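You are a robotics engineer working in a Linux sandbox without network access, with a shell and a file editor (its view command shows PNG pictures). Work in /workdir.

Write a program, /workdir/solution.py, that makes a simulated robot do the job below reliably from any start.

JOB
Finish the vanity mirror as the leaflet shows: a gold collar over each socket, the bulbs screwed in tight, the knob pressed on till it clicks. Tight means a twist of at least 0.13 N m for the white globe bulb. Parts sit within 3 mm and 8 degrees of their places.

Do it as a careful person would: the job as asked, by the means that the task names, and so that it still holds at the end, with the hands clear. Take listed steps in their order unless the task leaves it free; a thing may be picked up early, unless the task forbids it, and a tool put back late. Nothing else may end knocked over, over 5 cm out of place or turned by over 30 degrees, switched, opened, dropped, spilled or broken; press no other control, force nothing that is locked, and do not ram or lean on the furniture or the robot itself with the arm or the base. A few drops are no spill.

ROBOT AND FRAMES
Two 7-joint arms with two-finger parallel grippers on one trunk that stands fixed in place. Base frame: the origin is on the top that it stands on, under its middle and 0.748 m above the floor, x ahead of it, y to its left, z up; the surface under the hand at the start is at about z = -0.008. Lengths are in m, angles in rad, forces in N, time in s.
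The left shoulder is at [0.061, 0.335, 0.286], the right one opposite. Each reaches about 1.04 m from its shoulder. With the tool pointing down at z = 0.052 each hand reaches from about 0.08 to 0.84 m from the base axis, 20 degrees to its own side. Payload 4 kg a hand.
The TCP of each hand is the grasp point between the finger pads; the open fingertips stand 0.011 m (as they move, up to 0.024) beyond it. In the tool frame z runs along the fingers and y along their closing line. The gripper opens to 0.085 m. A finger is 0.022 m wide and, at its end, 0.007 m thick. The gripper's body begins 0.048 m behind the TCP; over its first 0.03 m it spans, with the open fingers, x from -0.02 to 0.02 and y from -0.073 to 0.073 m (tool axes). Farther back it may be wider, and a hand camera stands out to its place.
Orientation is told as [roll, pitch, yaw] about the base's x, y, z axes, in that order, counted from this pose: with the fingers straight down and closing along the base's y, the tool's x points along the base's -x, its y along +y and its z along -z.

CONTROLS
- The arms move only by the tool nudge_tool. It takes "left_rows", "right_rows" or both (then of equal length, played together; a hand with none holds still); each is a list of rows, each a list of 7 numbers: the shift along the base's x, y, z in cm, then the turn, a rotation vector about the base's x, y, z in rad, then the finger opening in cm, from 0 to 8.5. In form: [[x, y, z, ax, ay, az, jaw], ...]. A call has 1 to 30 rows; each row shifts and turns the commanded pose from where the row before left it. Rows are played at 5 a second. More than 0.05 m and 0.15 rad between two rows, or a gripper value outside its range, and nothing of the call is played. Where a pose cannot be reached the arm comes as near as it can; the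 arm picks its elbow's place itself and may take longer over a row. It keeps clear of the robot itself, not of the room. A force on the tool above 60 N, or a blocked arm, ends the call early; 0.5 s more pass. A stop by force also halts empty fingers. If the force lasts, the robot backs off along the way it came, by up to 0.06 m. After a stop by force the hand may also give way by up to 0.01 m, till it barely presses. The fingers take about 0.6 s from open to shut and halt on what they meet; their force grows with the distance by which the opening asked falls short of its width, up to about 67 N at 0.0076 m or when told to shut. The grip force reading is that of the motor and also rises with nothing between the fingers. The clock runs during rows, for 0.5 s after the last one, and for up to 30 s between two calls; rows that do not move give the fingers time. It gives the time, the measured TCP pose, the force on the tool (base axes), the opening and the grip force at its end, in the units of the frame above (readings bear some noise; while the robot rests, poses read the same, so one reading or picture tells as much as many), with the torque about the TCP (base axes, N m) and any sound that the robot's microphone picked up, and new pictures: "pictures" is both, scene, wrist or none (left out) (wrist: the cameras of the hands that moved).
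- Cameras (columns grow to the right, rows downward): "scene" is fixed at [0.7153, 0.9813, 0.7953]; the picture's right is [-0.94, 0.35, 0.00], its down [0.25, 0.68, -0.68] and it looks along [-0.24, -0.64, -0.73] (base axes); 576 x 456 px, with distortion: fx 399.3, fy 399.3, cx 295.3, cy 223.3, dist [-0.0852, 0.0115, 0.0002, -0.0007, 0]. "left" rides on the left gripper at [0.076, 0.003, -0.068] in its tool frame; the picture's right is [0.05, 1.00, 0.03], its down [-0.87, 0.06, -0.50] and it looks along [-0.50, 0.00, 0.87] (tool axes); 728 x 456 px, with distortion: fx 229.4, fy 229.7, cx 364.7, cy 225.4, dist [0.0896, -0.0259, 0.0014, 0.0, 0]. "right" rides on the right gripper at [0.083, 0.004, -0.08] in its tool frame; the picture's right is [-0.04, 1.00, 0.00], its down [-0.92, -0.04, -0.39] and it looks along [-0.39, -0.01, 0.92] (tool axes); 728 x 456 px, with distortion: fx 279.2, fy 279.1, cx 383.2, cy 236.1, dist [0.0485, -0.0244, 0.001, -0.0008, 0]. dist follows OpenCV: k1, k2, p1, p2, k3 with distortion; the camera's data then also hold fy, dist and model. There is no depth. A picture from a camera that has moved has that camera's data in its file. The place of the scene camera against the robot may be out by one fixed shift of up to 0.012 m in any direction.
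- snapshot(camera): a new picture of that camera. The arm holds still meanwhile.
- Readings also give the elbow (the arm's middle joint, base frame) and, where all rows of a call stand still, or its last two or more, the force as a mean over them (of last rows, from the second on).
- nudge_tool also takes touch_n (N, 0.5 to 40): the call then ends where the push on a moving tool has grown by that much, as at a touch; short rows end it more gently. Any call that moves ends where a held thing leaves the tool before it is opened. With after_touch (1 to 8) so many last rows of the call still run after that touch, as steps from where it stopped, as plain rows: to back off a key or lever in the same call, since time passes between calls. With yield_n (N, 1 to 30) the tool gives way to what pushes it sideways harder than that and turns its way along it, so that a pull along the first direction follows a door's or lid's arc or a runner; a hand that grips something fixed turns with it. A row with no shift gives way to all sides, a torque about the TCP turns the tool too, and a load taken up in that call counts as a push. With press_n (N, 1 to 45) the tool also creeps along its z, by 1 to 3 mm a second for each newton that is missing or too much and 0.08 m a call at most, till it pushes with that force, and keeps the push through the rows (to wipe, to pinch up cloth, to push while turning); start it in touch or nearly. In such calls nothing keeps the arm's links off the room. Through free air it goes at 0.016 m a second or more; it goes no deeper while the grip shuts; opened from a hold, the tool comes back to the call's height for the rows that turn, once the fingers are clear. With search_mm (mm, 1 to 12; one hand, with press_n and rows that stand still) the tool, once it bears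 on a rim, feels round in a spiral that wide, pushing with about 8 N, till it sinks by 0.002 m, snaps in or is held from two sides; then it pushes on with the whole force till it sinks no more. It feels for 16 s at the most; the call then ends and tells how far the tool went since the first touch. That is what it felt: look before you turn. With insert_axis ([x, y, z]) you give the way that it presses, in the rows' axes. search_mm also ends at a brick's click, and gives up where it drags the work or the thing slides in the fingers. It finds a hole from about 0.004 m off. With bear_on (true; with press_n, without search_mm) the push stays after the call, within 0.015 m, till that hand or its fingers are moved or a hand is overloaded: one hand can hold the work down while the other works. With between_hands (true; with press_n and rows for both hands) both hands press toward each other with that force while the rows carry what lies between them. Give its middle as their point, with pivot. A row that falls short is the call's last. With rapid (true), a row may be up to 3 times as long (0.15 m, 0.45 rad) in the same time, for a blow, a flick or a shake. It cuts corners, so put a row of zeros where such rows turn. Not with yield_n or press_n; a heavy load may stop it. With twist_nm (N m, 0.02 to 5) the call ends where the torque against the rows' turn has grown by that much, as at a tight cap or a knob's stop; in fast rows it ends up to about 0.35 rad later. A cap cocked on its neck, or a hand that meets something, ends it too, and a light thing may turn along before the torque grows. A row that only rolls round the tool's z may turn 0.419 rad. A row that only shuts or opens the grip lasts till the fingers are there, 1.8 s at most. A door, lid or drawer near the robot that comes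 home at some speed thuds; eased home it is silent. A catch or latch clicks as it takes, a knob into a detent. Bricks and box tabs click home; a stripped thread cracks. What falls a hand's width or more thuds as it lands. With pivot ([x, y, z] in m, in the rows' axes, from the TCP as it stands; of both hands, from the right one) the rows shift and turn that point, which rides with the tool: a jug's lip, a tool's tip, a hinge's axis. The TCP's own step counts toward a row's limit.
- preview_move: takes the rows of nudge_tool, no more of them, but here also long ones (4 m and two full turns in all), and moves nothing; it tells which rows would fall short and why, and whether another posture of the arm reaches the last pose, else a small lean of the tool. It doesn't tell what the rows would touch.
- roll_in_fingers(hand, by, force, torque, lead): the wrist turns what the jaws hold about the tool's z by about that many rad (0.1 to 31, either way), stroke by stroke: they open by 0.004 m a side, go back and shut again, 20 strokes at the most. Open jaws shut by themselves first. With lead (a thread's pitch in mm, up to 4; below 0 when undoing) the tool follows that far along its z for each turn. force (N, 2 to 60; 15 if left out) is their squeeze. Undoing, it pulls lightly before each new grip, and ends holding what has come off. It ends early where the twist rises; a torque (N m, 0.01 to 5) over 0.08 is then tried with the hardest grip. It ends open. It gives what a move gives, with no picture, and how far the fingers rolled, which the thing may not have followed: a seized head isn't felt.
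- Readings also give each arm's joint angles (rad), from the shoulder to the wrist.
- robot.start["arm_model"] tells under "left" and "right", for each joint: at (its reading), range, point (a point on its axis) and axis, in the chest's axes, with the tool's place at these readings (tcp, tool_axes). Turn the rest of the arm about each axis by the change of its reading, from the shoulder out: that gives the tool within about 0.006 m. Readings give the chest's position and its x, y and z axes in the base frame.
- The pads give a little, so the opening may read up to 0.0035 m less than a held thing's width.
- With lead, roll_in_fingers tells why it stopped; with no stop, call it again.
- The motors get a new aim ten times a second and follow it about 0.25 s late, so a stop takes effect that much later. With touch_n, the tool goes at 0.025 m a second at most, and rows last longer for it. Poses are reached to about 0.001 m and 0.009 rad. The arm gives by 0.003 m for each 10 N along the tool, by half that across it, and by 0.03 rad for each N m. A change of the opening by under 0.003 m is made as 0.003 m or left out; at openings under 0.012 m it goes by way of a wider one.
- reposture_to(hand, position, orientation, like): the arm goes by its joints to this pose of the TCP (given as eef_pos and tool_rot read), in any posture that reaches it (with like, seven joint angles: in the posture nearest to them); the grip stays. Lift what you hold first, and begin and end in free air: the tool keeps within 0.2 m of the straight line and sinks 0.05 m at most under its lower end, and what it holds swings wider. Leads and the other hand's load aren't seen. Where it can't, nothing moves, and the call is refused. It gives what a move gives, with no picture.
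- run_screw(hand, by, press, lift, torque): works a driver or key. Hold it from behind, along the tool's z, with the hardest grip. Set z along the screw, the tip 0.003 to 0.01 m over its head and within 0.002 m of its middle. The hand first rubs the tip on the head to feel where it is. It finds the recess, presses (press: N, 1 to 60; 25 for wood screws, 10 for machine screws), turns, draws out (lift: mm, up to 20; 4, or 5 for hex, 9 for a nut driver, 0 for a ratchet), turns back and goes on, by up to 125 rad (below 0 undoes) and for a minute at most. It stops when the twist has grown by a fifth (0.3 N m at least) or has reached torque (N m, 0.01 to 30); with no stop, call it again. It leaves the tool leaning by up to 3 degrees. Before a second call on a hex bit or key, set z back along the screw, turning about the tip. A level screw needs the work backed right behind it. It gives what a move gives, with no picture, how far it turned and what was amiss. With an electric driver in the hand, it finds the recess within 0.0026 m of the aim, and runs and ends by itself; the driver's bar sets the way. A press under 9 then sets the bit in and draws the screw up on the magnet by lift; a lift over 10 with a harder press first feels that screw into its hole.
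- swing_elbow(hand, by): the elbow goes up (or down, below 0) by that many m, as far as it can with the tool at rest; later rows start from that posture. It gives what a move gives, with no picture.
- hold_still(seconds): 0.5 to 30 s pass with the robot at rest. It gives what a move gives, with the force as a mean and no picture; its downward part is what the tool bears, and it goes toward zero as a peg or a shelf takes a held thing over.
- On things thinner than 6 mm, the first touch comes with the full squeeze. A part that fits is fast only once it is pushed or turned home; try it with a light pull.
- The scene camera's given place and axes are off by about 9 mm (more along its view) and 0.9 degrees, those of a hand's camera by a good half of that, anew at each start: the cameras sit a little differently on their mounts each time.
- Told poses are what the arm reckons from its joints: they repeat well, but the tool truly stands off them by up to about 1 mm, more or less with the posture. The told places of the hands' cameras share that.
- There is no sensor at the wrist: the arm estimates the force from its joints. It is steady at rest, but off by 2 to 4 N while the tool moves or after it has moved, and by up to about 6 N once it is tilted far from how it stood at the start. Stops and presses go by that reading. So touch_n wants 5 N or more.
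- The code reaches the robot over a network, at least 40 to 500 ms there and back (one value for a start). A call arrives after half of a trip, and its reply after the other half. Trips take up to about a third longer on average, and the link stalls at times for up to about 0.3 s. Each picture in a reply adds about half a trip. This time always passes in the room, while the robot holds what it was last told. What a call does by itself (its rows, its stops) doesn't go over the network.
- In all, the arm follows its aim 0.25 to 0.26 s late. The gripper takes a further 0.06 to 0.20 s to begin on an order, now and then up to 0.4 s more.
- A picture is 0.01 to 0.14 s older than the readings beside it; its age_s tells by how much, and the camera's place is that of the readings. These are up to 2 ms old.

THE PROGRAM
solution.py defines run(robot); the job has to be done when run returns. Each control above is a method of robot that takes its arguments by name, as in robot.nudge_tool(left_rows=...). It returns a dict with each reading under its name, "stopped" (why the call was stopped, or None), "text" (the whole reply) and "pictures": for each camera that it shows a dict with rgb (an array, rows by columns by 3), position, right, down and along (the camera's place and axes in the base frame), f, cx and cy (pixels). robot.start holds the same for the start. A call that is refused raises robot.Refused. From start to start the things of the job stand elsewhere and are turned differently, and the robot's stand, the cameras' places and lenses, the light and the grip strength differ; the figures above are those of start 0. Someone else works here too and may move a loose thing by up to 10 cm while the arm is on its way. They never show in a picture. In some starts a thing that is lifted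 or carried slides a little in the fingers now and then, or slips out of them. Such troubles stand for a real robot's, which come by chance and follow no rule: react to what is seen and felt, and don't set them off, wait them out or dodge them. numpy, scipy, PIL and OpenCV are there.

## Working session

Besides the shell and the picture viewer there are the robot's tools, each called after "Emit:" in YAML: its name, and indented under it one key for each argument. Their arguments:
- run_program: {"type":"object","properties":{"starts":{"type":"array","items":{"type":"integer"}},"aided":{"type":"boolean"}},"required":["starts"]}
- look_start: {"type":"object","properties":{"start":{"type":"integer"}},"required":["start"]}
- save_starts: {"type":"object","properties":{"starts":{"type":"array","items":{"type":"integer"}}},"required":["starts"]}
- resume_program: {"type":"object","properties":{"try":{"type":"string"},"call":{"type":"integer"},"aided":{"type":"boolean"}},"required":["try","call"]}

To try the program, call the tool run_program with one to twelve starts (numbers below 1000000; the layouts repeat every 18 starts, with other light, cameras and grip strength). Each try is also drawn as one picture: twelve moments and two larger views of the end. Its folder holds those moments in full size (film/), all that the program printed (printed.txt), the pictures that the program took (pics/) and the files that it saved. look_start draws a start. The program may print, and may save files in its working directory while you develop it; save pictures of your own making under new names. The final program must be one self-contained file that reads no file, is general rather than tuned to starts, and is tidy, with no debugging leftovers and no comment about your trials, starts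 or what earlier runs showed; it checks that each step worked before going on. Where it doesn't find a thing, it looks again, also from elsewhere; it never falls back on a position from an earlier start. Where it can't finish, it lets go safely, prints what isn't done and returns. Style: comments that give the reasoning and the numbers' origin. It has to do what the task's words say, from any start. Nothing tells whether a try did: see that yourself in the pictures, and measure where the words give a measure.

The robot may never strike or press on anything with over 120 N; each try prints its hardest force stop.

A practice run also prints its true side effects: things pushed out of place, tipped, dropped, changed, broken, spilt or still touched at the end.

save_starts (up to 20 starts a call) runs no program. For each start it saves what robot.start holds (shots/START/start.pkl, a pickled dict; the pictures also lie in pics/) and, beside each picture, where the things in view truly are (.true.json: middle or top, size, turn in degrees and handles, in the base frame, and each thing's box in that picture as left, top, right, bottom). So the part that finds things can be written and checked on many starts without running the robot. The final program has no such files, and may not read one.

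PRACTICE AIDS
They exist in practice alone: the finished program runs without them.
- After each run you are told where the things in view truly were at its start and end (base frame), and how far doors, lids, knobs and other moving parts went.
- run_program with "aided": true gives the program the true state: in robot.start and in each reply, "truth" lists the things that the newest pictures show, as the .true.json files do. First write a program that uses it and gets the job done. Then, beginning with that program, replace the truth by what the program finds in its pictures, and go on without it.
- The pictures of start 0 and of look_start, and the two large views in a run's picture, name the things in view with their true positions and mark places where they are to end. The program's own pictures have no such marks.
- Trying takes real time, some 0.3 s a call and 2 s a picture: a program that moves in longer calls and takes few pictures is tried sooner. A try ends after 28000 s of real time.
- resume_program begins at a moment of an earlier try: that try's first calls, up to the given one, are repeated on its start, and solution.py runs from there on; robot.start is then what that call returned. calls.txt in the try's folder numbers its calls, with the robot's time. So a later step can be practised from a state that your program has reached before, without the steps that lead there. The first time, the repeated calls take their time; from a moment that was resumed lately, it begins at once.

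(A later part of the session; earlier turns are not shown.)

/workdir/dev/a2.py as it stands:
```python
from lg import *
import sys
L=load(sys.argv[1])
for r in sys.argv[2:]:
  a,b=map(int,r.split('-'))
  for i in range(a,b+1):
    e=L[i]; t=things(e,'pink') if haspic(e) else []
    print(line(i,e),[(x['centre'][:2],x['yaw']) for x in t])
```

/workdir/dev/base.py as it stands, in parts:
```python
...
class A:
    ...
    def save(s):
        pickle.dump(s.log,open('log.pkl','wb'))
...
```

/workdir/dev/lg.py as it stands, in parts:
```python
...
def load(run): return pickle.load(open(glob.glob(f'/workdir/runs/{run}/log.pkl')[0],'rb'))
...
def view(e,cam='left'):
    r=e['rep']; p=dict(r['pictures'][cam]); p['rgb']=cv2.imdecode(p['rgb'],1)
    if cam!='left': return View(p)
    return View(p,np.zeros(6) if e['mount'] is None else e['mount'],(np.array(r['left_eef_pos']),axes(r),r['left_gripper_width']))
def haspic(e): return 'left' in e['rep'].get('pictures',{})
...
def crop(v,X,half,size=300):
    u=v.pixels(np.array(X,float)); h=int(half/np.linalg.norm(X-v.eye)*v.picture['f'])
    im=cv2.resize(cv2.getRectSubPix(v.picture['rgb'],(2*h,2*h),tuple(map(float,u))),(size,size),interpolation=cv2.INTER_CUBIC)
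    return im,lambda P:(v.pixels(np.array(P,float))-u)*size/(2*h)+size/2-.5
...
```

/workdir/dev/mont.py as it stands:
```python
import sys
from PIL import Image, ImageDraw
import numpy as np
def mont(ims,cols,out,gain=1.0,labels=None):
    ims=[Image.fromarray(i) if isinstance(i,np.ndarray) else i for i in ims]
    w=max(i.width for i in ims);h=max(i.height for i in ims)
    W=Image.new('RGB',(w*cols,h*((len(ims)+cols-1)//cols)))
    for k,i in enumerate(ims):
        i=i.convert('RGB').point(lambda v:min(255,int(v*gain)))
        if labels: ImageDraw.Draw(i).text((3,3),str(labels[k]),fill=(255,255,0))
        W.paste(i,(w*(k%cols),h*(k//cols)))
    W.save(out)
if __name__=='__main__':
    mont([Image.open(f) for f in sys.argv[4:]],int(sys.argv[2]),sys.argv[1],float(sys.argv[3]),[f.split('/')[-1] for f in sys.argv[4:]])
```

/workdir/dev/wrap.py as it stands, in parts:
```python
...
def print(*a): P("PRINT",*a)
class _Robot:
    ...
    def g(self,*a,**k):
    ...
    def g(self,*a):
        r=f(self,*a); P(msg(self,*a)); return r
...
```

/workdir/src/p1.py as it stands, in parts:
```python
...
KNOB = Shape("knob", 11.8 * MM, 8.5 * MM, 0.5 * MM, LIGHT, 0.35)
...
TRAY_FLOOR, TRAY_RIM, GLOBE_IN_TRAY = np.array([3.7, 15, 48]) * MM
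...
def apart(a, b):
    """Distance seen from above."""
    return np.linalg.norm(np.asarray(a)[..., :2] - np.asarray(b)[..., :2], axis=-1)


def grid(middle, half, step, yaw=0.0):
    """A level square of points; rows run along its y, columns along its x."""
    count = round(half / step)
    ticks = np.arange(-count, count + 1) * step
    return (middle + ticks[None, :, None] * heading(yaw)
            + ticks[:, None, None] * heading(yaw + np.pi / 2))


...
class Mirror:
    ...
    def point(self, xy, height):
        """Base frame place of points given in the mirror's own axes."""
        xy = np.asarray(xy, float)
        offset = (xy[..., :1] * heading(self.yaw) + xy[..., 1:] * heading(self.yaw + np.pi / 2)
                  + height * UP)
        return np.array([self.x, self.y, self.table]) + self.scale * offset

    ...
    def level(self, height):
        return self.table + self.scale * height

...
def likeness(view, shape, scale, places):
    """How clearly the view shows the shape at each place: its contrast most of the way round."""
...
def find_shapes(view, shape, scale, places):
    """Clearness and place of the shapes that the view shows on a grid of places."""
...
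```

Emit:
run_program:
  starts: [133,134,135,136,137,138,139,140,141,142]
  aided: true

```text
start 133: the program ran to its end; ended at 1072 s after 443 calls; force stops 0; side effects: none; picture: runs/023_start133/film.png
truly, at the start (base frame, m): pink vanity mirror middle [0.546, 0.488, 0.012], turned -124.0 degrees; gold bulb collar middle [0.604, 0.754, 0.002], turned 126.0 degrees; gold bulb collar middle [0.652, 0.714, 0.002], turned 89.0 degrees; gold bulb collar middle [0.735, 0.661, 0.002], turned 51.0 degrees; gold bulb collar middle [0.582, 0.707, 0.002], turned -129.0 degrees; gold bulb collar middle [0.62, 0.655, 0.002], turned 109.0 degrees; gold bulb collar middle [0.679, 0.633, 0.002], turned 57.0 degrees; white globe bulb middle [0.369, 0.35, 0.025], turned 32.0 degrees; white globe bulb middle [0.433, 0.309, 0.025], turned -162.0 degrees; white globe bulb middle [0.497, 0.269, 0.025], turned -8.0 degrees; white globe bulb middle [0.336, 0.297, 0.025], turned 150.0 degrees; white globe bulb middle [0.4, 0.257, 0.025], turned 7.0 degrees; white globe bulb middle [0.463, 0.217, 0.025], turned 58.0 degrees; black dimmer knob middle [0.553, 0.738, 0.002], turned -5.0 degrees; purple pyjama t-shirt middle [0.297, 0.067, 0.021], its own corners (two of the hem, then the upper outer ends) [[0.333, -0.039, -0.004], [0.194, 0.037, -0.004], [0.245, 0.035, 0.009], [0.376, 0.045, -0.004]], the middle of its top edge [0.249, 0.129, -0.004], 22% lying open; white laundry basket middle [0.286, 0.052, 0.023], turned -38.0 degrees
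truly, at the end (base frame, m): pink vanity mirror middle [0.554, 0.492, 0.012], turned -125.0 degrees; gold bulb collar middle [0.499, 0.414, 0.024], turned 134.0 degrees; gold bulb collar middle [0.564, 0.368, 0.024], turned 129.0 degrees; gold bulb collar middle [0.675, 0.523, 0.024], turned -50.0 degrees; gold bulb collar middle [0.434, 0.46, 0.024], turned -25.0 degrees; gold bulb collar middle [0.61, 0.569, 0.024], turned -67.0 degrees; gold bulb collar middle [0.545, 0.616, 0.024], turned -110.0 degrees; white globe bulb middle [0.675, 0.524, 0.048], turned -110.0 degrees; white globe bulb middle [0.61, 0.57, 0.048], turned -115.0 degrees; white globe bulb middle [0.545, 0.616, 0.048], turned -47.0 degrees; white globe bulb middle [0.499, 0.414, 0.048], turned 97.0 degrees; white globe bulb middle [0.434, 0.46, 0.048], turned -151.0 degrees; white globe bulb middle [0.564, 0.367, 0.048], turned 150.0 degrees; black dimmer knob middle [0.484, 0.542, 0.027], turned -126.0 degrees; purple pyjama t-shirt middle [0.297, 0.067, 0.021], its own corners (two of the hem, then the upper outer ends) [[0.333, -0.039, -0.004], [0.194, 0.037, -0.004], [0.245, 0.035, 0.009], [0.376, 0.045, -0.004]], the middle of its top edge [0.249, 0.129, -0.004], 22% lying open; white laundry basket middle [0.286, 0.052, 0.023], turned -38.0 degrees

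start 134: the program ran to its end; ended at 1378 s after 540 calls; force stops 0; side effects: none; picture: runs/023_start134/film.png
truly, at the start (base frame, m): pink vanity mirror middle [0.562, 0.433, 0.018], turned -136.0 degrees; gold bulb collar middle [0.646, 0.688, 0.007], turned -152.0 degrees; gold bulb collar middle [0.71, 0.645, 0.007], turned 138.0 degrees; gold bulb collar middle [0.752, 0.596, 0.007], turned 133.0 degrees; gold bulb collar middle [0.623, 0.645, 0.007], turned 52.0 degrees; gold bulb collar middle [0.653, 0.603, 0.007], turned -43.0 degrees; gold bulb collar middle [0.704, 0.578, 0.007], turned 39.0 degrees; white globe bulb middle [0.32, 0.411, 0.032], turned -138.0 degrees; white globe bulb middle [0.378, 0.353, 0.032], turned -24.0 degrees; white globe bulb middle [0.435, 0.295, 0.032], turned 116.0 degrees; white globe bulb middle [0.272, 0.363, 0.032], turned 92.0 degrees; white globe bulb middle [0.33, 0.305, 0.032], turned -14.0 degrees; white globe bulb middle [0.388, 0.247, 0.032], turned -156.0 degrees; black dimmer knob middle [0.556, 0.733, 0.007], turned 163.0 degrees; blue collar tray middle [0.654, 0.655, 0.001], turned -130.0 degrees; grey bulb tray middle [0.354, 0.329, 0.006], turned -135.0 degrees
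truly, at the end (base frame, m): pink vanity mirror middle [0.565, 0.435, 0.018], turned -136.0 degrees; gold bulb collar middle [0.579, 0.57, 0.031], turned 6.0 degrees; gold bulb collar middle [0.64, 0.507, 0.031], turned -21.0 degrees; gold bulb collar middle [0.43, 0.425, 0.031], turned 153.0 degrees; gold bulb collar middle [0.701, 0.444, 0.031], turned 32.0 degrees; gold bulb collar middle [0.551, 0.3, 0.031], turned -2.0 degrees; gold bulb collar middle [0.49, 0.363, 0.031], turned 61.0 degrees; white globe bulb middle [0.43, 0.424, 0.057], turned 58.0 degrees; white globe bulb middle [0.7, 0.445, 0.057], turned 141.0 degrees; white globe bulb middle [0.579, 0.57, 0.057], turned 171.0 degrees; white globe bulb middle [0.551, 0.3, 0.057], turned -177.0 degrees; white globe bulb middle [0.49, 0.362, 0.057], turned -88.0 degrees; white globe bulb middle [0.64, 0.507, 0.057], turned 165.0 degrees; black dimmer knob middle [0.556, 0.733, 0.007], turned 163.0 degrees; vanity mirror leaflet middle [0.742, 0.253, 0.132], turned -134.0 degrees; grey bulb tray middle [0.354, 0.329, 0.006], turned -135.0 degrees

start 135: the program ran to its end; ended at 1141 s after 506 calls; force stops 0; side effects: none; picture: runs/023_start135/film.png
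truly, at the start (base frame, m): pink vanity mirror middle [0.571, 0.443, 0.023], turned 143.0 degrees; gold bulb collar middle [0.642, 0.717, 0.011], turned -112.0 degrees; gold bulb collar middle [0.696, 0.693, 0.011], turned 166.0 degrees; gold bulb collar middle [0.768, 0.633, 0.011], turned -135.0 degrees; gold bulb collar middle [0.632, 0.664, 0.011], turned 19.0 degrees; gold bulb collar middle [0.674, 0.622, 0.011], turned -147.0 degrees; gold bulb collar middle [0.726, 0.601, 0.011], turned -167.0 degrees; white globe bulb middle [0.345, 0.387, 0.038], turned 131.0 degrees; white globe bulb middle [0.41, 0.333, 0.038], turned 98.0 degrees; white globe bulb middle [0.475, 0.278, 0.038], turned -144.0 degrees; white globe bulb middle [0.3, 0.334, 0.038], turned -28.0 degrees; white globe bulb middle [0.365, 0.279, 0.038], turned 0.0 degrees; white globe bulb middle [0.43, 0.224, 0.038], turned 89.0 degrees; black dimmer knob middle [0.57, 0.714, 0.012], turned -149.0 degrees; purple pyjama t-shirt middle [0.297, 0.067, 0.029], its own corners (two of the hem, then the upper outer ends) [[0.331, -0.039, 0.005], [0.194, 0.04, 0.005], [0.244, 0.036, 0.018], [0.376, 0.044, 0.004]], the middle of its top edge [0.25, 0.13, 0.004], 22% lying open; white laundry basket middle [0.286, 0.053, 0.03], turned -39.0 degrees
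truly, at the end (base frame, m): pink vanity mirror middle [0.577, 0.445, 0.023], turned 144.0 degrees; gold bulb collar middle [0.665, 0.38, 0.037], turned -66.0 degrees; gold bulb collar middle [0.611, 0.308, 0.037], turned -169.0 degrees; gold bulb collar middle [0.718, 0.454, 0.037], turned -9.0 degrees; gold bulb collar middle [0.544, 0.582, 0.037], turned -121.0 degrees; gold bulb collar middle [0.437, 0.437, 0.037], turned -32.0 degrees; gold bulb collar middle [0.49, 0.51, 0.037], turned -111.0 degrees; white globe bulb middle [0.665, 0.38, 0.064], turned 139.0 degrees; white globe bulb middle [0.611, 0.308, 0.064], turned -74.0 degrees; white globe bulb middle [0.718, 0.453, 0.064], turned 79.0 degrees; white globe bulb middle [0.436, 0.436, 0.064], turned -61.0 degrees; white globe bulb middle [0.49, 0.509, 0.064], turned 157.0 degrees; white globe bulb middle [0.543, 0.582, 0.064], turned 102.0 degrees; black dimmer knob middle [0.635, 0.524, 0.04], turned 96.0 degrees; purple pyjama t-shirt middle [0.297, 0.067, 0.029], its own corners (two of the hem, then the upper outer ends) [[0.331, -0.039, 0.005], [0.194, 0.04, 0.005], [0.244, 0.036, 0.018], [0.376, 0.044, 0.004]], the middle of its top edge [0.25, 0.13, 0.004], 22% lying open; white laundry basket middle [0.286, 0.053, 0.03], turned -39.0 degrees

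start 136: the program ran to its end; ended at 1273 s after 571 calls; force stops 0; side effects: none; picture: runs/023_start136/film.png
truly, at the start (base frame, m): pink vanity mirror middle [0.49, 0.477, 0.014], turned -123.0 degrees; gold bulb collar middle [0.67, 0.668, 0.003], turned -141.0 degrees; gold bulb collar middle [0.731, 0.649, 0.003], turned -86.0 degrees; gold bulb collar middle [0.771, 0.61, 0.003], turned -83.0 degrees; gold bulb collar middle [0.629, 0.636, 0.003], turned 56.0 degrees; gold bulb collar middle [0.693, 0.603, 0.003], turned -50.0 degrees; gold bulb collar middle [0.749, 0.535, 0.003], turned 25.0 degrees; white globe bulb middle [0.372, 0.314, 0.028], turned 129.0 degrees; white globe bulb middle [0.428, 0.254, 0.028], turned 38.0 degrees; white globe bulb middle [0.484, 0.194, 0.028], turned 0.0 degrees; white globe bulb middle [0.323, 0.267, 0.028], turned 121.0 degrees; white globe bulb middle [0.379, 0.208, 0.028], turned -39.0 degrees; white globe bulb middle [0.435, 0.148, 0.028], turned -12.0 degrees; black dimmer knob middle [0.617, 0.707, 0.003], turned -133.0 degrees; purple pyjama t-shirt middle [0.256, 0.069, 0.021], its own corners (two of the hem, then the upper outer ends) [[0.286, -0.038, -0.004], [0.151, 0.045, -0.004], [0.202, 0.04, 0.009], [0.334, 0.044, -0.004]], the middle of its top edge [0.21, 0.133, -0.004], 21% lying open; white laundry basket middle [0.244, 0.055, 0.02], turned -41.0 degrees
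truly, at the end (base frame, m): pink vanity mirror middle [0.506, 0.482, 0.014], turned -131.0 degrees; gold bulb collar middle [0.508, 0.618, 0.028], turned -39.0 degrees; gold bulb collar middle [0.64, 0.504, 0.028], turned 27.0 degrees; gold bulb collar middle [0.573, 0.561, 0.028], turned 109.0 degrees; gold bulb collar middle [0.437, 0.403, 0.028], turned 54.0 degrees; gold bulb collar middle [0.372, 0.46, 0.028], turned -172.0 degrees; gold bulb collar middle [0.503, 0.346, 0.028], turned 58.0 degrees; white globe bulb middle [0.64, 0.504, 0.053], turned 8.0 degrees; white globe bulb middle [0.574, 0.561, 0.053], turned 90.0 degrees; white globe bulb middle [0.508, 0.618, 0.053], turned 16.0 degrees; white globe bulb middle [0.503, 0.346, 0.053], turned -100.0 degrees; white globe bulb middle [0.437, 0.403, 0.053], turned -52.0 degrees; white globe bulb middle [0.372, 0.46, 0.053], turned -126.0 degrees; black dimmer knob middle [0.434, 0.544, 0.03], turned 105.0 degrees; purple pyjama t-shirt middle [0.256, 0.069, 0.021], its own corners (two of the hem, then the upper outer ends) [[0.286, -0.038, -0.004], [0.151, 0.045, -0.004], [0.202, 0.04, 0.009], [0.334, 0.044, -0.004]], the middle of its top edge [0.21, 0.133, -0.004], 21% lying open; white laundry basket middle [0.244, 0.055, 0.02], turned -41.0 degrees

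start 137: the program ran to its end; ended at 1040 s after 473 calls; force stops 0; side effects: none; picture: runs/023_start137/film.png
truly, at the start (base frame, m): pink vanity mirror middle [0.554, 0.426, 0.02], turned -132.0 degrees; gold bulb collar middle [0.567, 0.713, 0.01], turned -86.0 degrees; gold bulb collar middle [0.659, 0.665, 0.01], turned 153.0 degrees; gold bulb collar middle [0.704, 0.633, 0.01], turned 70.0 degrees; gold bulb collar middle [0.536, 0.658, 0.01], turned -8.0 degrees; gold bulb collar middle [0.614, 0.632, 0.01], turned 14.0 degrees; gold bulb collar middle [0.656, 0.601, 0.01], turned 134.0 degrees; white globe bulb middle [0.299, 0.352, 0.033], turned 17.0 degrees; white globe bulb middle [0.366, 0.321, 0.033], turned 28.0 degrees; white globe bulb middle [0.434, 0.29, 0.033], turned -30.0 degrees; white globe bulb middle [0.274, 0.297, 0.033], turned -76.0 degrees; white globe bulb middle [0.341, 0.266, 0.033], turned -74.0 degrees; white globe bulb middle [0.408, 0.234, 0.033], turned -54.0 degrees; black dimmer knob middle [0.525, 0.714, 0.011], turned 29.0 degrees; blue collar tray middle [0.595, 0.673, 0.006], turned -122.0 degrees; purple pyjama t-shirt middle [0.253, 0.083, 0.029], its own corners (two of the hem, then the upper outer ends) [[0.284, -0.024, 0.005], [0.149, 0.058, 0.005], [0.2, 0.053, 0.018], [0.331, 0.058, 0.004]], the middle of its top edge [0.208, 0.147, 0.004], 21% lying open
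truly, at the end (base frame, m): pink vanity mirror middle [0.557, 0.424, 0.02], turned -132.0 degrees; gold bulb collar middle [0.562, 0.546, 0.032], turned 59.0 degrees; gold bulb collar middle [0.678, 0.441, 0.032], turned 99.0 degrees; gold bulb collar middle [0.621, 0.494, 0.032], turned -35.0 degrees; gold bulb collar middle [0.435, 0.408, 0.032], turned 106.0 degrees; gold bulb collar middle [0.493, 0.354, 0.032], turned 51.0 degrees; gold bulb collar middle [0.551, 0.302, 0.032], turned 174.0 degrees; white globe bulb middle [0.494, 0.354, 0.055], turned -156.0 degrees; white globe bulb middle [0.62, 0.494, 0.055], turned -70.0 degrees; white globe bulb middle [0.562, 0.547, 0.055], turned -127.0 degrees; white globe bulb middle [0.435, 0.407, 0.055], turned 12.0 degrees; white globe bulb middle [0.552, 0.301, 0.055], turned -92.0 degrees; white globe bulb middle [0.679, 0.441, 0.055], turned 28.0 degrees; black dimmer knob middle [0.494, 0.481, 0.035], turned 31.0 degrees; vanity mirror leaflet middle [0.762, 0.298, 0.136], turned -132.0 degrees; grey bulb tray middle [0.354, 0.293, 0.009], turned -115.0 degrees

start 138: the program ran to its end; ended at 1308 s after 509 calls; force stops 0; side effects: none; picture: runs/023_start138/film.png
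truly, at the start (base frame, m): pink vanity mirror middle [0.457, 0.527, 0.018], turned -124.0 degrees; gold bulb collar middle [0.641, 0.694, 0.008], turned -39.0 degrees; gold bulb collar middle [0.693, 0.649, 0.008], turned -67.0 degrees; gold bulb collar middle [0.75, 0.629, 0.008], turned -129.0 degrees; gold bulb collar middle [0.591, 0.662, 0.008], turned 127.0 degrees; gold bulb collar middle [0.65, 0.626, 0.008], turned 109.0 degrees; gold bulb collar middle [0.718, 0.567, 0.008], turned 44.0 degrees; white globe bulb middle [0.305, 0.375, 0.031], turned -7.0 degrees; white globe bulb middle [0.371, 0.338, 0.031], turned -89.0 degrees; white globe bulb middle [0.437, 0.301, 0.031], turned 42.0 degrees; white globe bulb middle [0.274, 0.321, 0.031], turned 173.0 degrees; white globe bulb middle [0.34, 0.284, 0.031], turned 104.0 degrees; white globe bulb middle [0.406, 0.247, 0.031], turned 33.0 degrees; black dimmer knob middle [0.553, 0.748, 0.008], turned 69.0 degrees; blue collar tray middle [0.649, 0.662, 0.003], turned -129.0 degrees; grey bulb tray middle [0.356, 0.311, 0.007], turned -119.0 degrees
truly, at the end (base frame, m): pink vanity mirror middle [0.462, 0.528, 0.018], turned -124.0 degrees; gold bulb collar middle [0.476, 0.402, 0.03], turned 1.0 degrees; gold bulb collar middle [0.341, 0.492, 0.03], turned -2.0 degrees; gold bulb collar middle [0.516, 0.608, 0.03], turned 67.0 degrees; gold bulb collar middle [0.409, 0.447, 0.03], turned 128.0 degrees; gold bulb collar middle [0.583, 0.563, 0.03], turned 99.0 degrees; gold bulb collar middle [0.449, 0.652, 0.03], turned -86.0 degrees; white globe bulb middle [0.583, 0.563, 0.054], turned -108.0 degrees; white globe bulb middle [0.516, 0.608, 0.054], turned -10.0 degrees; white globe bulb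 middle [0.449, 0.653, 0.054], turned 122.0 degrees; white globe bulb middle [0.409, 0.447, 0.054], turned 162.0 degrees; white globe bulb middle [0.342, 0.492, 0.054], turned -12.0 degrees; white globe bulb middle [0.476, 0.403, 0.054], turned 172.0 degrees; black dimmer knob middle [0.39, 0.576, 0.033], turned -101.0 degrees; purple pyjama t-shirt middle [0.253, 0.07, 0.026], its own corners (two of the hem, then the upper outer ends) [[0.282, -0.038, 0.002], [0.149, 0.047, 0.002], [0.199, 0.041, 0.015], [0.331, 0.043, 0.001]], the middle of its top edge [0.209, 0.134, 0.002], 21% lying open; white laundry basket middle [0.241, 0.056, 0.025], turned -42.0 degrees

start 139: the program ran to its end; ended at 1468 s after 540 calls; force stops 0; side effects: none; picture: runs/023_start139/film.png
truly, at the start (base frame, m): pink vanity mirror middle [0.527, 0.448, 0.019], turned -125.0 degrees; gold bulb collar middle [0.641, 0.678, 0.009], turned 108.0 degrees; gold bulb collar middle [0.694, 0.631, 0.009], turned 172.0 degrees; gold bulb collar middle [0.741, 0.627, 0.009], turned 14.0 degrees; gold bulb collar middle [0.562, 0.658, 0.009], turned -126.0 degrees; gold bulb collar middle [0.643, 0.608, 0.009], turned 89.0 degrees; gold bulb collar middle [0.676, 0.564, 0.009], turned -88.0 degrees; white globe bulb middle [0.287, 0.39, 0.032], turned -166.0 degrees; white globe bulb middle [0.347, 0.341, 0.032], turned -92.0 degrees; white globe bulb middle [0.407, 0.291, 0.032], turned -11.0 degrees; white globe bulb middle [0.246, 0.341, 0.032], turned 136.0 degrees; white globe bulb middle [0.306, 0.291, 0.032], turned 51.0 degrees; white globe bulb middle [0.366, 0.242, 0.032], turned 96.0 degrees; black dimmer knob middle [0.564, 0.7, 0.009], turned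 -93.0 degrees; purple pyjama t-shirt middle [0.274, 0.068, 0.026], its own corners (two of the hem, then the upper outer ends) [[0.305, -0.039, 0.002], [0.169, 0.042, 0.002], [0.22, 0.038, 0.015], [0.352, 0.044, 0.001]], the middle of its top edge [0.227, 0.131, 0.002], 22% lying open; white laundry basket middle [0.262, 0.054, 0.024], turned -40.0 degrees
truly, at the end (base frame, m): pink vanity mirror middle [0.529, 0.447, 0.019], turned -125.0 degrees; gold bulb collar middle [0.539, 0.318, 0.032], turned 150.0 degrees; gold bulb collar middle [0.519, 0.576, 0.032], turned -37.0 degrees; gold bulb collar middle [0.654, 0.481, 0.032], turned 130.0 degrees; gold bulb collar middle [0.472, 0.367, 0.032], turned -116.0 degrees; gold bulb collar middle [0.404, 0.414, 0.032], turned 9.0 degrees; gold bulb collar middle [0.587, 0.529, 0.032], turned -86.0 degrees; white globe bulb middle [0.654, 0.481, 0.056], turned 2.0 degrees; white globe bulb middle [0.586, 0.529, 0.056], turned -120.0 degrees; white globe bulb middle [0.519, 0.576, 0.056], turned -34.0 degrees; white globe bulb middle [0.54, 0.319, 0.056], turned -96.0 degrees; white globe bulb middle [0.404, 0.414, 0.056], turned -107.0 degrees; white globe bulb middle [0.472, 0.366, 0.056], turned 44.0 degrees; black dimmer knob middle [0.456, 0.499, 0.034], turned 147.0 degrees; purple pyjama t-shirt middle [0.274, 0.068, 0.026], its own corners (two of the hem, then the upper outer ends) [[0.305, -0.039, 0.002], [0.169, 0.042, 0.002], [0.22, 0.038, 0.015], [0.352, 0.044, 0.001]], the middle of its top edge [0.227, 0.131, 0.002], 22% lying open; white laundry basket middle [0.262, 0.054, 0.024], turned -40.0 degrees

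start 140: the program ran to its end; ended at 1100 s after 509 calls; force stops 0; side effects: none; picture: runs/023_start140/film.png
truly, at the start (base frame, m): pink vanity mirror middle [0.558, 0.442, 0.014], turned -131.0 degrees; gold bulb collar middle [0.614, 0.712, 0.004], turned -83.0 degrees; gold bulb collar middle [0.675, 0.652, 0.004], turned -13.0 degrees; gold bulb collar middle [0.732, 0.61, 0.004], turned -10.0 degrees; gold bulb collar middle [0.592, 0.63, 0.004], turned 150.0 degrees; gold bulb collar middle [0.656, 0.58, 0.004], turned -118.0 degrees; gold bulb collar middle [0.716, 0.558, 0.004], turned 131.0 degrees; white globe bulb middle [0.359, 0.324, 0.027], turned -178.0 degrees; white globe bulb middle [0.423, 0.282, 0.027], turned 84.0 degrees; white globe bulb middle [0.486, 0.239, 0.027], turned 37.0 degrees; white globe bulb middle [0.324, 0.272, 0.027], turned -46.0 degrees; white globe bulb middle [0.387, 0.229, 0.027], turned -112.0 degrees; white globe bulb middle [0.451, 0.186, 0.027], turned -90.0 degrees; black dimmer knob middle [0.544, 0.721, 0.004], turned 58.0 degrees; blue collar tray middle [0.643, 0.647, -0.001], turned -130.0 degrees; purple pyjama t-shirt middle [0.256, 0.069, 0.022], its own corners (two of the hem, then the upper outer ends) [[0.284, -0.038, -0.002], [0.151, 0.047, -0.002], [0.202, 0.041, 0.011], [0.333, 0.042, -0.003]], the middle of its top edge [0.212, 0.134, -0.002], 21% lying open
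truly, at the end (base frame, m): pink vanity mirror middle [0.565, 0.442, 0.014], turned -132.0 degrees; gold bulb collar middle [0.44, 0.424, 0.027], turned -138.0 degrees; gold bulb collar middle [0.561, 0.315, 0.027], turned 26.0 degrees; gold bulb collar middle [0.691, 0.46, 0.027], turned 124.0 degrees; gold bulb collar middle [0.63, 0.514, 0.027], turned -26.0 degrees; gold bulb collar middle [0.569, 0.569, 0.027], turned 106.0 degrees; gold bulb collar middle [0.5, 0.369, 0.027], turned -144.0 degrees; white globe bulb middle [0.69, 0.46, 0.051], turned -133.0 degrees; white globe bulb middle [0.63, 0.514, 0.051], turned -41.0 degrees; white globe bulb middle [0.569, 0.568, 0.051], turned -99.0 degrees; white globe bulb middle [0.439, 0.423, 0.051], turned -1.0 degrees; white globe bulb middle [0.5, 0.369, 0.051], turned 33.0 degrees; white globe bulb middle [0.56, 0.315, 0.051], turned -159.0 degrees; black dimmer knob middle [0.499, 0.5, 0.029], turned -118.0 degrees; vanity mirror leaflet middle [0.752, 0.264, 0.13], turned -136.0 degrees; purple pyjama t-shirt middle [0.256, 0.069, 0.022], its own corners (two of the hem, then the upper outer ends) [[0.284, -0.038, -0.002], [0.151, 0.047, -0.002], [0.202, 0.041, 0.011], [0.333, 0.042, -0.003]], the middle of its top edge [0.212, 0.134, -0.002], 21% lying open

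start 141: the program ran to its end; ended at 1337 s after 557 calls; force stops 0; side effects: none; picture: runs/023_start141/film.png
truly, at the start (base frame, m): pink vanity mirror middle [0.53, 0.463, 0.018], turned -131.0 degrees; gold bulb collar middle [0.587, 0.738, 0.007], turned 148.0 degrees; gold bulb collar middle [0.641, 0.708, 0.007], turned 110.0 degrees; gold bulb collar middle [0.683, 0.663, 0.007], turned -63.0 degrees; gold bulb collar middle [0.549, 0.687, 0.007], turned 77.0 degrees; gold bulb collar middle [0.607, 0.647, 0.007], turned 179.0 degrees; gold bulb collar middle [0.634, 0.601, 0.007], turned 152.0 degrees; white globe bulb middle [0.3, 0.403, 0.032], turned -5.0 degrees; white globe bulb middle [0.354, 0.343, 0.032], turned -177.0 degrees; white globe bulb middle [0.409, 0.283, 0.032], turned -57.0 degrees; white globe bulb middle [0.251, 0.359, 0.032], turned 48.0 degrees; white globe bulb middle [0.305, 0.299, 0.032], turned 146.0 degrees; white globe bulb middle [0.359, 0.238, 0.032], turned 170.0 degrees; black dimmer knob middle [0.518, 0.749, 0.008], turned -66.0 degrees; blue collar tray middle [0.598, 0.698, 0.002], turned -135.0 degrees; grey bulb tray middle [0.33, 0.321, 0.006], turned -138.0 degrees
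truly, at the end (base frame, m): pink vanity mirror middle [0.535, 0.464, 0.018], turned -131.0 degrees; gold bulb collar middle [0.403, 0.443, 0.032], turned -8.0 degrees; gold bulb collar middle [0.538, 0.598, 0.032], turned -26.0 degrees; gold bulb collar middle [0.603, 0.541, 0.032], turned 136.0 degrees; gold bulb collar middle [0.531, 0.33, 0.032], turned 113.0 degrees; gold bulb collar middle [0.466, 0.386, 0.032], turned -22.0 degrees; gold bulb collar middle [0.667, 0.485, 0.032], turned -83.0 degrees; white globe bulb middle [0.667, 0.485, 0.057], turned -157.0 degrees; white globe bulb middle [0.402, 0.443, 0.057], turned 31.0 degrees; white globe bulb middle [0.538, 0.598, 0.057], turned -45.0 degrees; white globe bulb middle [0.531, 0.33, 0.057], turned 162.0 degrees; white globe bulb middle [0.467, 0.386, 0.057], turned 109.0 degrees; white globe bulb middle [0.603, 0.541, 0.057], turned -132.0 degrees; black dimmer knob middle [0.465, 0.525, 0.034], turned 174.0 degrees; vanity mirror leaflet middle [0.74, 0.265, 0.125], turned -125.0 degrees; grey bulb tray middle [0.33, 0.321, 0.006], turned -138.0 degrees

start 142: the program ran to its end; ended at 990 s after 458 calls; force stops 0; side effects: none; picture: runs/023_start142/film.png
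truly, at the start (base frame, m): pink vanity mirror middle [0.552, 0.439, 0.014], turned -136.0 degrees; gold bulb collar middle [0.662, 0.711, 0.004], turned 159.0 degrees; gold bulb collar middle [0.703, 0.652, 0.004], turned -43.0 degrees; gold bulb collar middle [0.743, 0.626, 0.004], turned -177.0 degrees; gold bulb collar middle [0.607, 0.642, 0.004], turned 132.0 degrees; gold bulb collar middle [0.65, 0.609, 0.004], turned 100.0 degrees; gold bulb collar middle [0.716, 0.561, 0.004], turned -109.0 degrees; white globe bulb middle [0.366, 0.359, 0.027], turned 80.0 degrees; white globe bulb middle [0.417, 0.302, 0.027], turned 147.0 degrees; white globe bulb middle [0.467, 0.246, 0.027], turned -37.0 degrees; white globe bulb middle [0.32, 0.317, 0.027], turned -136.0 degrees; white globe bulb middle [0.37, 0.261, 0.027], turned 35.0 degrees; white globe bulb middle [0.421, 0.205, 0.027], turned -64.0 degrees; black dimmer knob middle [0.585, 0.688, 0.005], turned 79.0 degrees; purple pyjama t-shirt middle [0.288, 0.064, 0.022], its own corners (two of the hem, then the upper outer ends) [[0.317, -0.044, -0.002], [0.183, 0.04, -0.002], [0.234, 0.034, 0.011], [0.366, 0.037, -0.002]], the middle of its top edge [0.243, 0.128, -0.002], 22% lying open; white laundry basket middle [0.276, 0.049, 0.023], turned -41.0 degrees
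truly, at the end (base frame, m): pink vanity mirror middle [0.555, 0.439, 0.014], turned -136.0 degrees; gold bulb collar middle [0.485, 0.372, 0.027], turned 155.0 degrees; gold bulb collar middle [0.68, 0.447, 0.027], turned -138.0 degrees; gold bulb collar middle [0.624, 0.505, 0.027], turned 43.0 degrees; gold bulb collar middle [0.43, 0.431, 0.027], turned -107.0 degrees; gold bulb collar middle [0.54, 0.315, 0.027], turned 121.0 degrees; gold bulb collar middle [0.569, 0.562, 0.027], turned 105.0 degrees; white globe bulb middle [0.68, 0.447, 0.05], turned -94.0 degrees; white globe bulb middle [0.624, 0.505, 0.05], turned 82.0 degrees; white globe bulb middle [0.569, 0.563, 0.05], turned -98.0 degrees; white globe bulb middle [0.54, 0.314, 0.05], turned -76.0 degrees; white globe bulb middle [0.429, 0.43, 0.05], turned -161.0 degrees; white globe bulb middle [0.485, 0.372, 0.05], turned -154.0 degrees; black dimmer knob middle [0.495, 0.502, 0.029], turned -35.0 degrees; purple pyjama t-shirt middle [0.288, 0.064, 0.022], its own corners (two of the hem, then the upper outer ends) [[0.317, -0.044, -0.002], [0.183, 0.04, -0.002], [0.234, 0.034, 0.011], [0.366, 0.037, -0.002]], the middle of its top edge [0.243, 0.128, -0.002], 22% lying open; white laundry basket middle [0.276, 0.049, 0.023], turned -41.0 degrees
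```

```bash
cd /workdir/dev; python3 sm.py 023 | cut -c1-150
```

```text
== 023_start133 616 ok | threads 15.61 15.62 15.61 15.61 15.60 15.59 | snapF 22.8 | cpu 17
  
== 023_start134 616 [('knob', 0)] | threads 15.96 15.97 15.98 15.97 15.98 15.97 | snapF | cpu 58
   49 SETBACK ['pick'] the collar had to be drawn out of a corner first
   114 SETBACK ['pick', 'next_part', 'survey', 'look_at', 'travel'] the arm was stopped on its way
   135 SETBACK ['pick', 'next_part', 'survey', 'look_at', 'travel'] the arm was stopped on its way
   156 SETBACK ['pick', 'next_part', 'survey', 'look_at', 'travel'] the arm was stopped on its way
   157 SETBACK ['survey', 'look_at', 'travel'] the arm was stopped on its way
   158 SETBACK ['survey', 'look_at', 'travel'] the arm was stopped on its way
   540 PRINT Not done: 1 of 1 knob is not pressed on.
   20c-0.9x5
== 023_start135 616 ok | threads 17.85 17.87 17.86 17.89 17.87 17.88 | snapF 30.0 | cpu 23
   15 SETBACK ['pick', 'confirm'] the collar is not where it was seen
   72c-0.1x5 102k1.3x4
== 023_start136 616 ok | threads 21.07 21.10 21.09 21.08 21.09 21.04 | snapF 38.2 | cpu 24
   42 SETBACK ['pick'] the collar had to be drawn out of a corner first
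   79c-0.1x5 311b2.1
== 023_start137 616 ok | threads 17.59 17.61 17.63 17.60 17.61 17.60 | snapF 13.4 | cpu 23
   90 SETBACK ['pick', 'confirm'] the knob is not where it was seen
   54c0.3x5 103k0.7x2 322TILT4
== 023_start138 616 ok | threads 21.11 21.08 21.07 21.07 21.09 21.06 | snapF 14.5 | cpu 17
  
== 023_start139 616 ok | threads 21.96 21.93 21.88 21.90 21.90 21.93 | snapF 24.3 | cpu 17
   87k0.8x6 361b1.7r-4 428b2.5r3
== 023_start140 616 ok | threads 18.42 18.45 18.50 18.42 18.43 18.43 | snapF 40.2 | cpu 17
   42c-0.2x2
== 023_start141 616 ok | threads 21.67 21.71 21.71 21.73 21.77 21.69 | snapF 28.9 | cpu 23
   59 SETBACK ['pick', 'confirm'] the collar is not where it was seen
  
== 023_start142 616 ok | threads 16.18 16.17 16.17 16.18 16.16 16.17 | snapF 30.6 | cpu 16
   86k0.4x4
```

```bash
cd /workdir/dev; grep -E "^(114|157|158) +!" ../runs/023_start134/dbg.txt | cut -c1-330; python3 a2.py 023_start134 110-114 156-158 | cut -c1-120; cat > g1.py <<'E'
from lg import *
np.set_printoptions(precision=2)
L=load('023_start134'); I=[i for i,e in enumerate(L) if haspic(e) and 'survey' in e['stack']]
ims=[]
for g in([1,2,3,4,5,6],I[:6],I[6:12]):
  m=Mirror(*L[max(g[0],14)]['mirror']); c=np.array([.556,.733,m.level(TRAY_FLOOR+KNOB.half_height)]); o=[]
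  for i in g:
    L[i]['mount']=L[14]['mount']; v=view(L[i]); o.append((likeness(v,KNOB,m.scale,c[None])[0],[(round(float(a),2),(p-c)[:2]*1e3) for a,p in find_shapes(v,KNOB,m.scale,grid(c,.03,.002))])); ims.append(crop(v,c,.05,200)[0])
  print(g[0],apart(c,m.point((0,0),0)),o)
mont(ims,6,'/workdir/v/f9.png',1.5)
E
python3 g1.py
```

```text
114    ! ['travel'] stopped in row 8 (left hand): the arm was blocked; the commanded pose is now the measured one None [] [0.2, 0.6, 0.0] -0.08
157    ! ['travel'] stopped in row 6 (left hand): the arm was blocked; the commanded pose is now the measured one None [] [1.1, 1.2, 0.9] 0.18
158    ! ['travel'] stopped in row 4 (left hand): the arm was blocked; the commanded pose is now the measured one None [] [1.0, 0.6, 0.8] -0.03
110 travel [700.  407.6 346.3] y-2.489 F[0.5 0.1 0.6] T-0.06 w46.0 g0   [([0.562, 0.433], -136.0)]
111 travel [696.5 449.8 346.4] y2.876 F[-1.   1.2  0.7] T0.04 w46.0 g0   [([0.562, 0.433], -136.0)]
112 travel [670.8 436.4 349.5] y1.956 F[1.  1.3 0.9] T-0.02 w46.0 g0   [([0.562, 0.433], -136.0)]
113 travel [694.2 403.6 347.5] y1.313 F[0.2 0.6 0. ] T-0.08 w46.0 g0 STOP  [([0.562, 0.433], -136.0)]
114 travel [580.9 420.3 350. ] y-0.995 F[ 1.  -0.1  1.3] T-0.15 w46.0 g0   []
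156 travel [682.5 405.  346.4] y1.573 F[1.1 1.2 0.9] T0.18 w46.0 g0 STOP  []
157 travel [677.1 405.1 347. ] y1.717 F[1.  0.6 0.8] T-0.03 w46.0 g0 STOP  []
158 travel [569.7 421.3 350.1] y-0.593 F[0.5 0.4 0.9] T-0.11 w46.0 g0   []
1 0.29994109699058197 [(np.float32(nan), []), (np.float32(nan), []), (np.float32(nan), []), (np.float32(0.6956921), [(0.93, array([ 1.25, -0.18]))]), (np.float32(0.5845636), [(0.86, array([1.58, 0.01]))]), (np.float32(0.6462983), [(0.98, array([1.31, 0.48]))])]
51 0.29927800591296394 [(np.float32(nan), []), (np.float32(nan), []), (np.float32(nan), []), (np.float32(0.64746356), [(0.87, array([ 1.31, -0.63]))]), (np.float32(nan), []), (np.float32(nan), [])]
101 0.2999209020209637 [(np.float32(nan), []), (np.float32(nan), []), (np.float32(nan), []), (np.float32(0.6405032), [(0.83, array([ 1.34, -0.59]))]), (np.float32(nan), []), (np.float32(nan), [])]
```

View /workdir/v/f9.png

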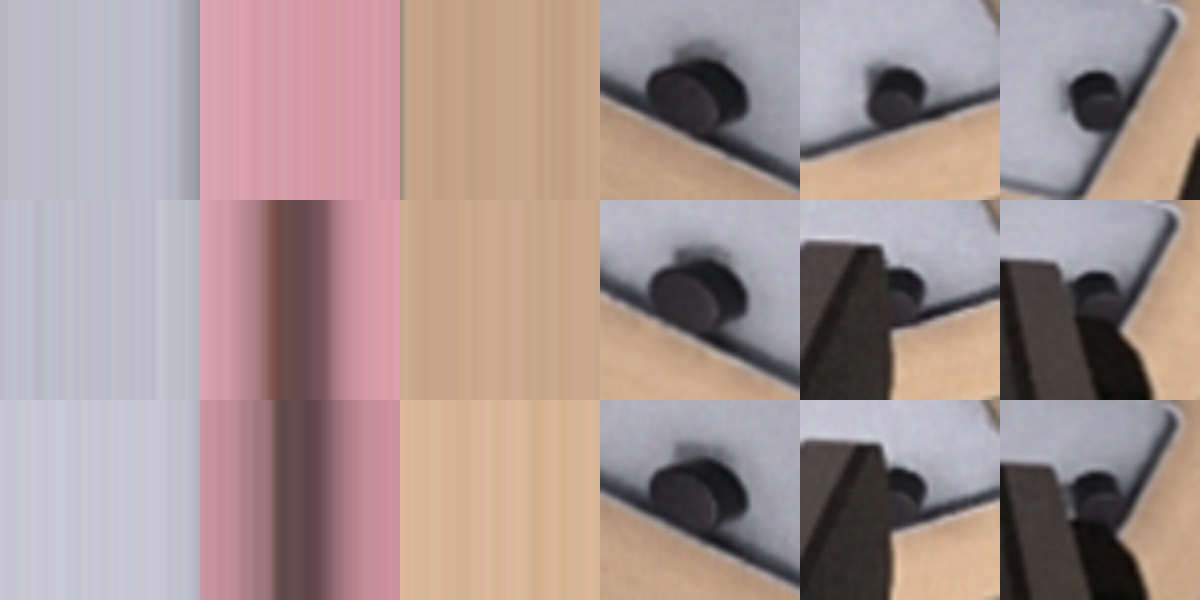

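```bash
cd /workdir/dev; cat > g2.py <<'E'
from lg import *
np.set_printoptions(precision=2)
L=load('023_start134')
print(np.array(pickle.load(open('/workdir/shots/0/start.pkl','rb'))['arm_model']['left']['range']).T)
for i in (*range(106,114),134,155,156,157):
    r=L[i]['rep']; print(i,round(r['time_s']),np.array(r['left_eef_pos']),np.array(r['left_tool_rot']),np.array(r['left_joint angles']),np.array(r['left_elbow']),bool(r['stopped']))
print(np.array(L[113]['args']['left_rows'])[:12])
mont([view(L[i]).picture['rgb'] for i in(108,109)],2,'/workdir/v/f9.png')
E
python3 g2.py; ls ../runs/023_start134/film
```

```text
[[-3.05 -2.2  -3.05  0.03 -3.05 -2.04 -3.05]
 [ 3.05  2.2   3.05  2.53  3.05  2.04  3.05]]
106 299 [0.57 0.44 0.35] [-0.   -0.    1.09] [-0.25  0.53 -0.06  1.01  0.03  1.6   2.25] [0.26 0.39 0.65] False
107 311 [0.68 0.46 0.35] [ 0.   -0.17 -1.2 ] [-0.2   0.89  0.45  0.38 -0.54  1.9  -1.63] [0.38 0.4  0.55] False
108 313 [0.7  0.46 0.35] [-0.   -0.2  -0.65] [-0.14  0.84  0.58  0.52 -0.61  1.75 -2.11] [0.37 0.38 0.57] False
109 316 [0.68 0.41 0.35] [ 0.    0.   -1.57] [-0.04  0.88  0.53  0.37 -0.43  1.93 -1.34] [0.39 0.35 0.55] False
110 319 [0.7  0.41 0.35] [ 0.    0.1  -2.49] [-0.    0.85  0.44  0.45 -0.3   1.78 -0.45] [0.38 0.34 0.56] False
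111 322 [0.7  0.45 0.35] [0.   0.1  2.88] [-0.16  0.87  0.27  0.39 -0.27  1.81  0.52] [0.38 0.39 0.56] False
112 325 [0.67 0.44 0.35] [-0.    0.    1.96] [-0.14  0.87  0.18  0.37 -0.14  1.9   1.4 ] [0.38 0.38 0.56] False
113 328 [0.69 0.4  0.35] [ 0.   -0.14  1.31] [-0.03  0.9   0.16  0.32  0.    1.88  1.96] [0.39 0.34 0.55] True
134 409 [0.69 0.41 0.34] [-0.   -0.16  1.23] [-0.04  0.83  0.09  0.49  0.08  1.75  2.02] [0.37 0.35 0.57] True
155 491 [0.7  0.41 0.35] [-0.   -0.16  1.21] [-0.04  0.89  0.07  0.35  0.1   1.83  2.04] [0.39 0.35 0.55] True
156 493 [0.68 0.41 0.35] [ 0.01 -0.16  1.57] [-0.03  0.89  0.11  0.34  0.08  1.9   1.69] [0.39 0.34 0.55] True
157 494 [0.68 0.41 0.35] [-0.   -0.15  1.72] [-0.03  0.89  0.12  0.36  0.06  1.91  1.55] [0.39 0.35 0.55] True
[[ 0.    0.    0.   -0.    0.   -0.    4.54]
 [ 0.1  -0.78 -0.05  0.03  0.01 -0.13  4.54]
 [ 0.28 -0.73 -0.05  0.03  0.01 -0.13  4.54]
 [ 0.48 -0.69 -0.05  0.03  0.   -0.13  4.54]
 [ 0.68 -0.67 -0.05  0.03 -0.   -0.13  4.54]
 [ 0.87 -0.66 -0.05  0.03 -0.01 -0.13  4.54]
 [ 1.05 -0.67 -0.05  0.03 -0.01 -0.13  4.54]
 [ 1.28 -0.68 -0.05  0.03 -0.01 -0.13  4.54]
 [ 0.    0.    0.    0.    0.    0.    4.54]
 [ 0.    0.    0.    0.    0.    0.    4.54]]
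00_0s.png
01_38s.png
02_89s.png
03_127s.png
04_201s.png
05_287s.png
06_501s.png
07_689s.png
08_856s.png
09_1002s.png
10_1234s.png
11_1378s.png
```

View /workdir/runs/023_start134/film.png

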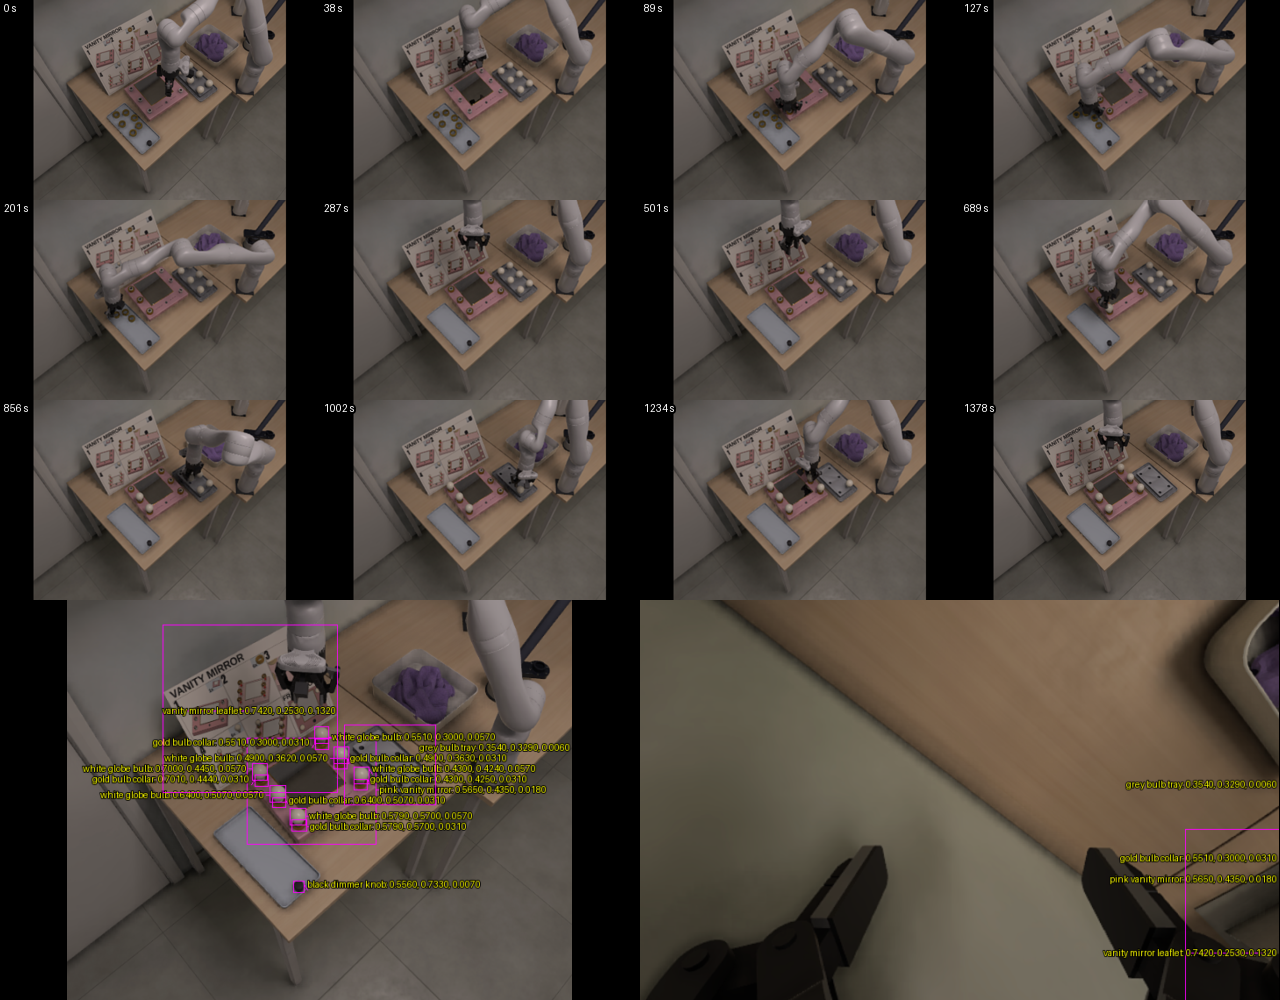

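```bash
cd /workdir/dev; cat > g3.py <<'E'
from lg import *
from PIL import Image
ims=[]
for n in range(18):
    s=pickle.load(open(f'/workdir/shots/{n}/start.pkl','rb')); ims.append(cv2.resize(s['pictures']['scene']['rgb'],(240,190),interpolation=cv2.INTER_AREA))
mont(ims,6,'/workdir/v/g3.png',1.3,list(range(18)))
L=load('023_start133'); v=view(L[0],'scene'); Image.fromarray(np.uint8(np.clip(v.picture['rgb']*1.6,0,255))).resize((1152,912),Image.BICUBIC).save('/workdir/v/g4.png')
E
python3 g3.py
```

```text
(no output)
```

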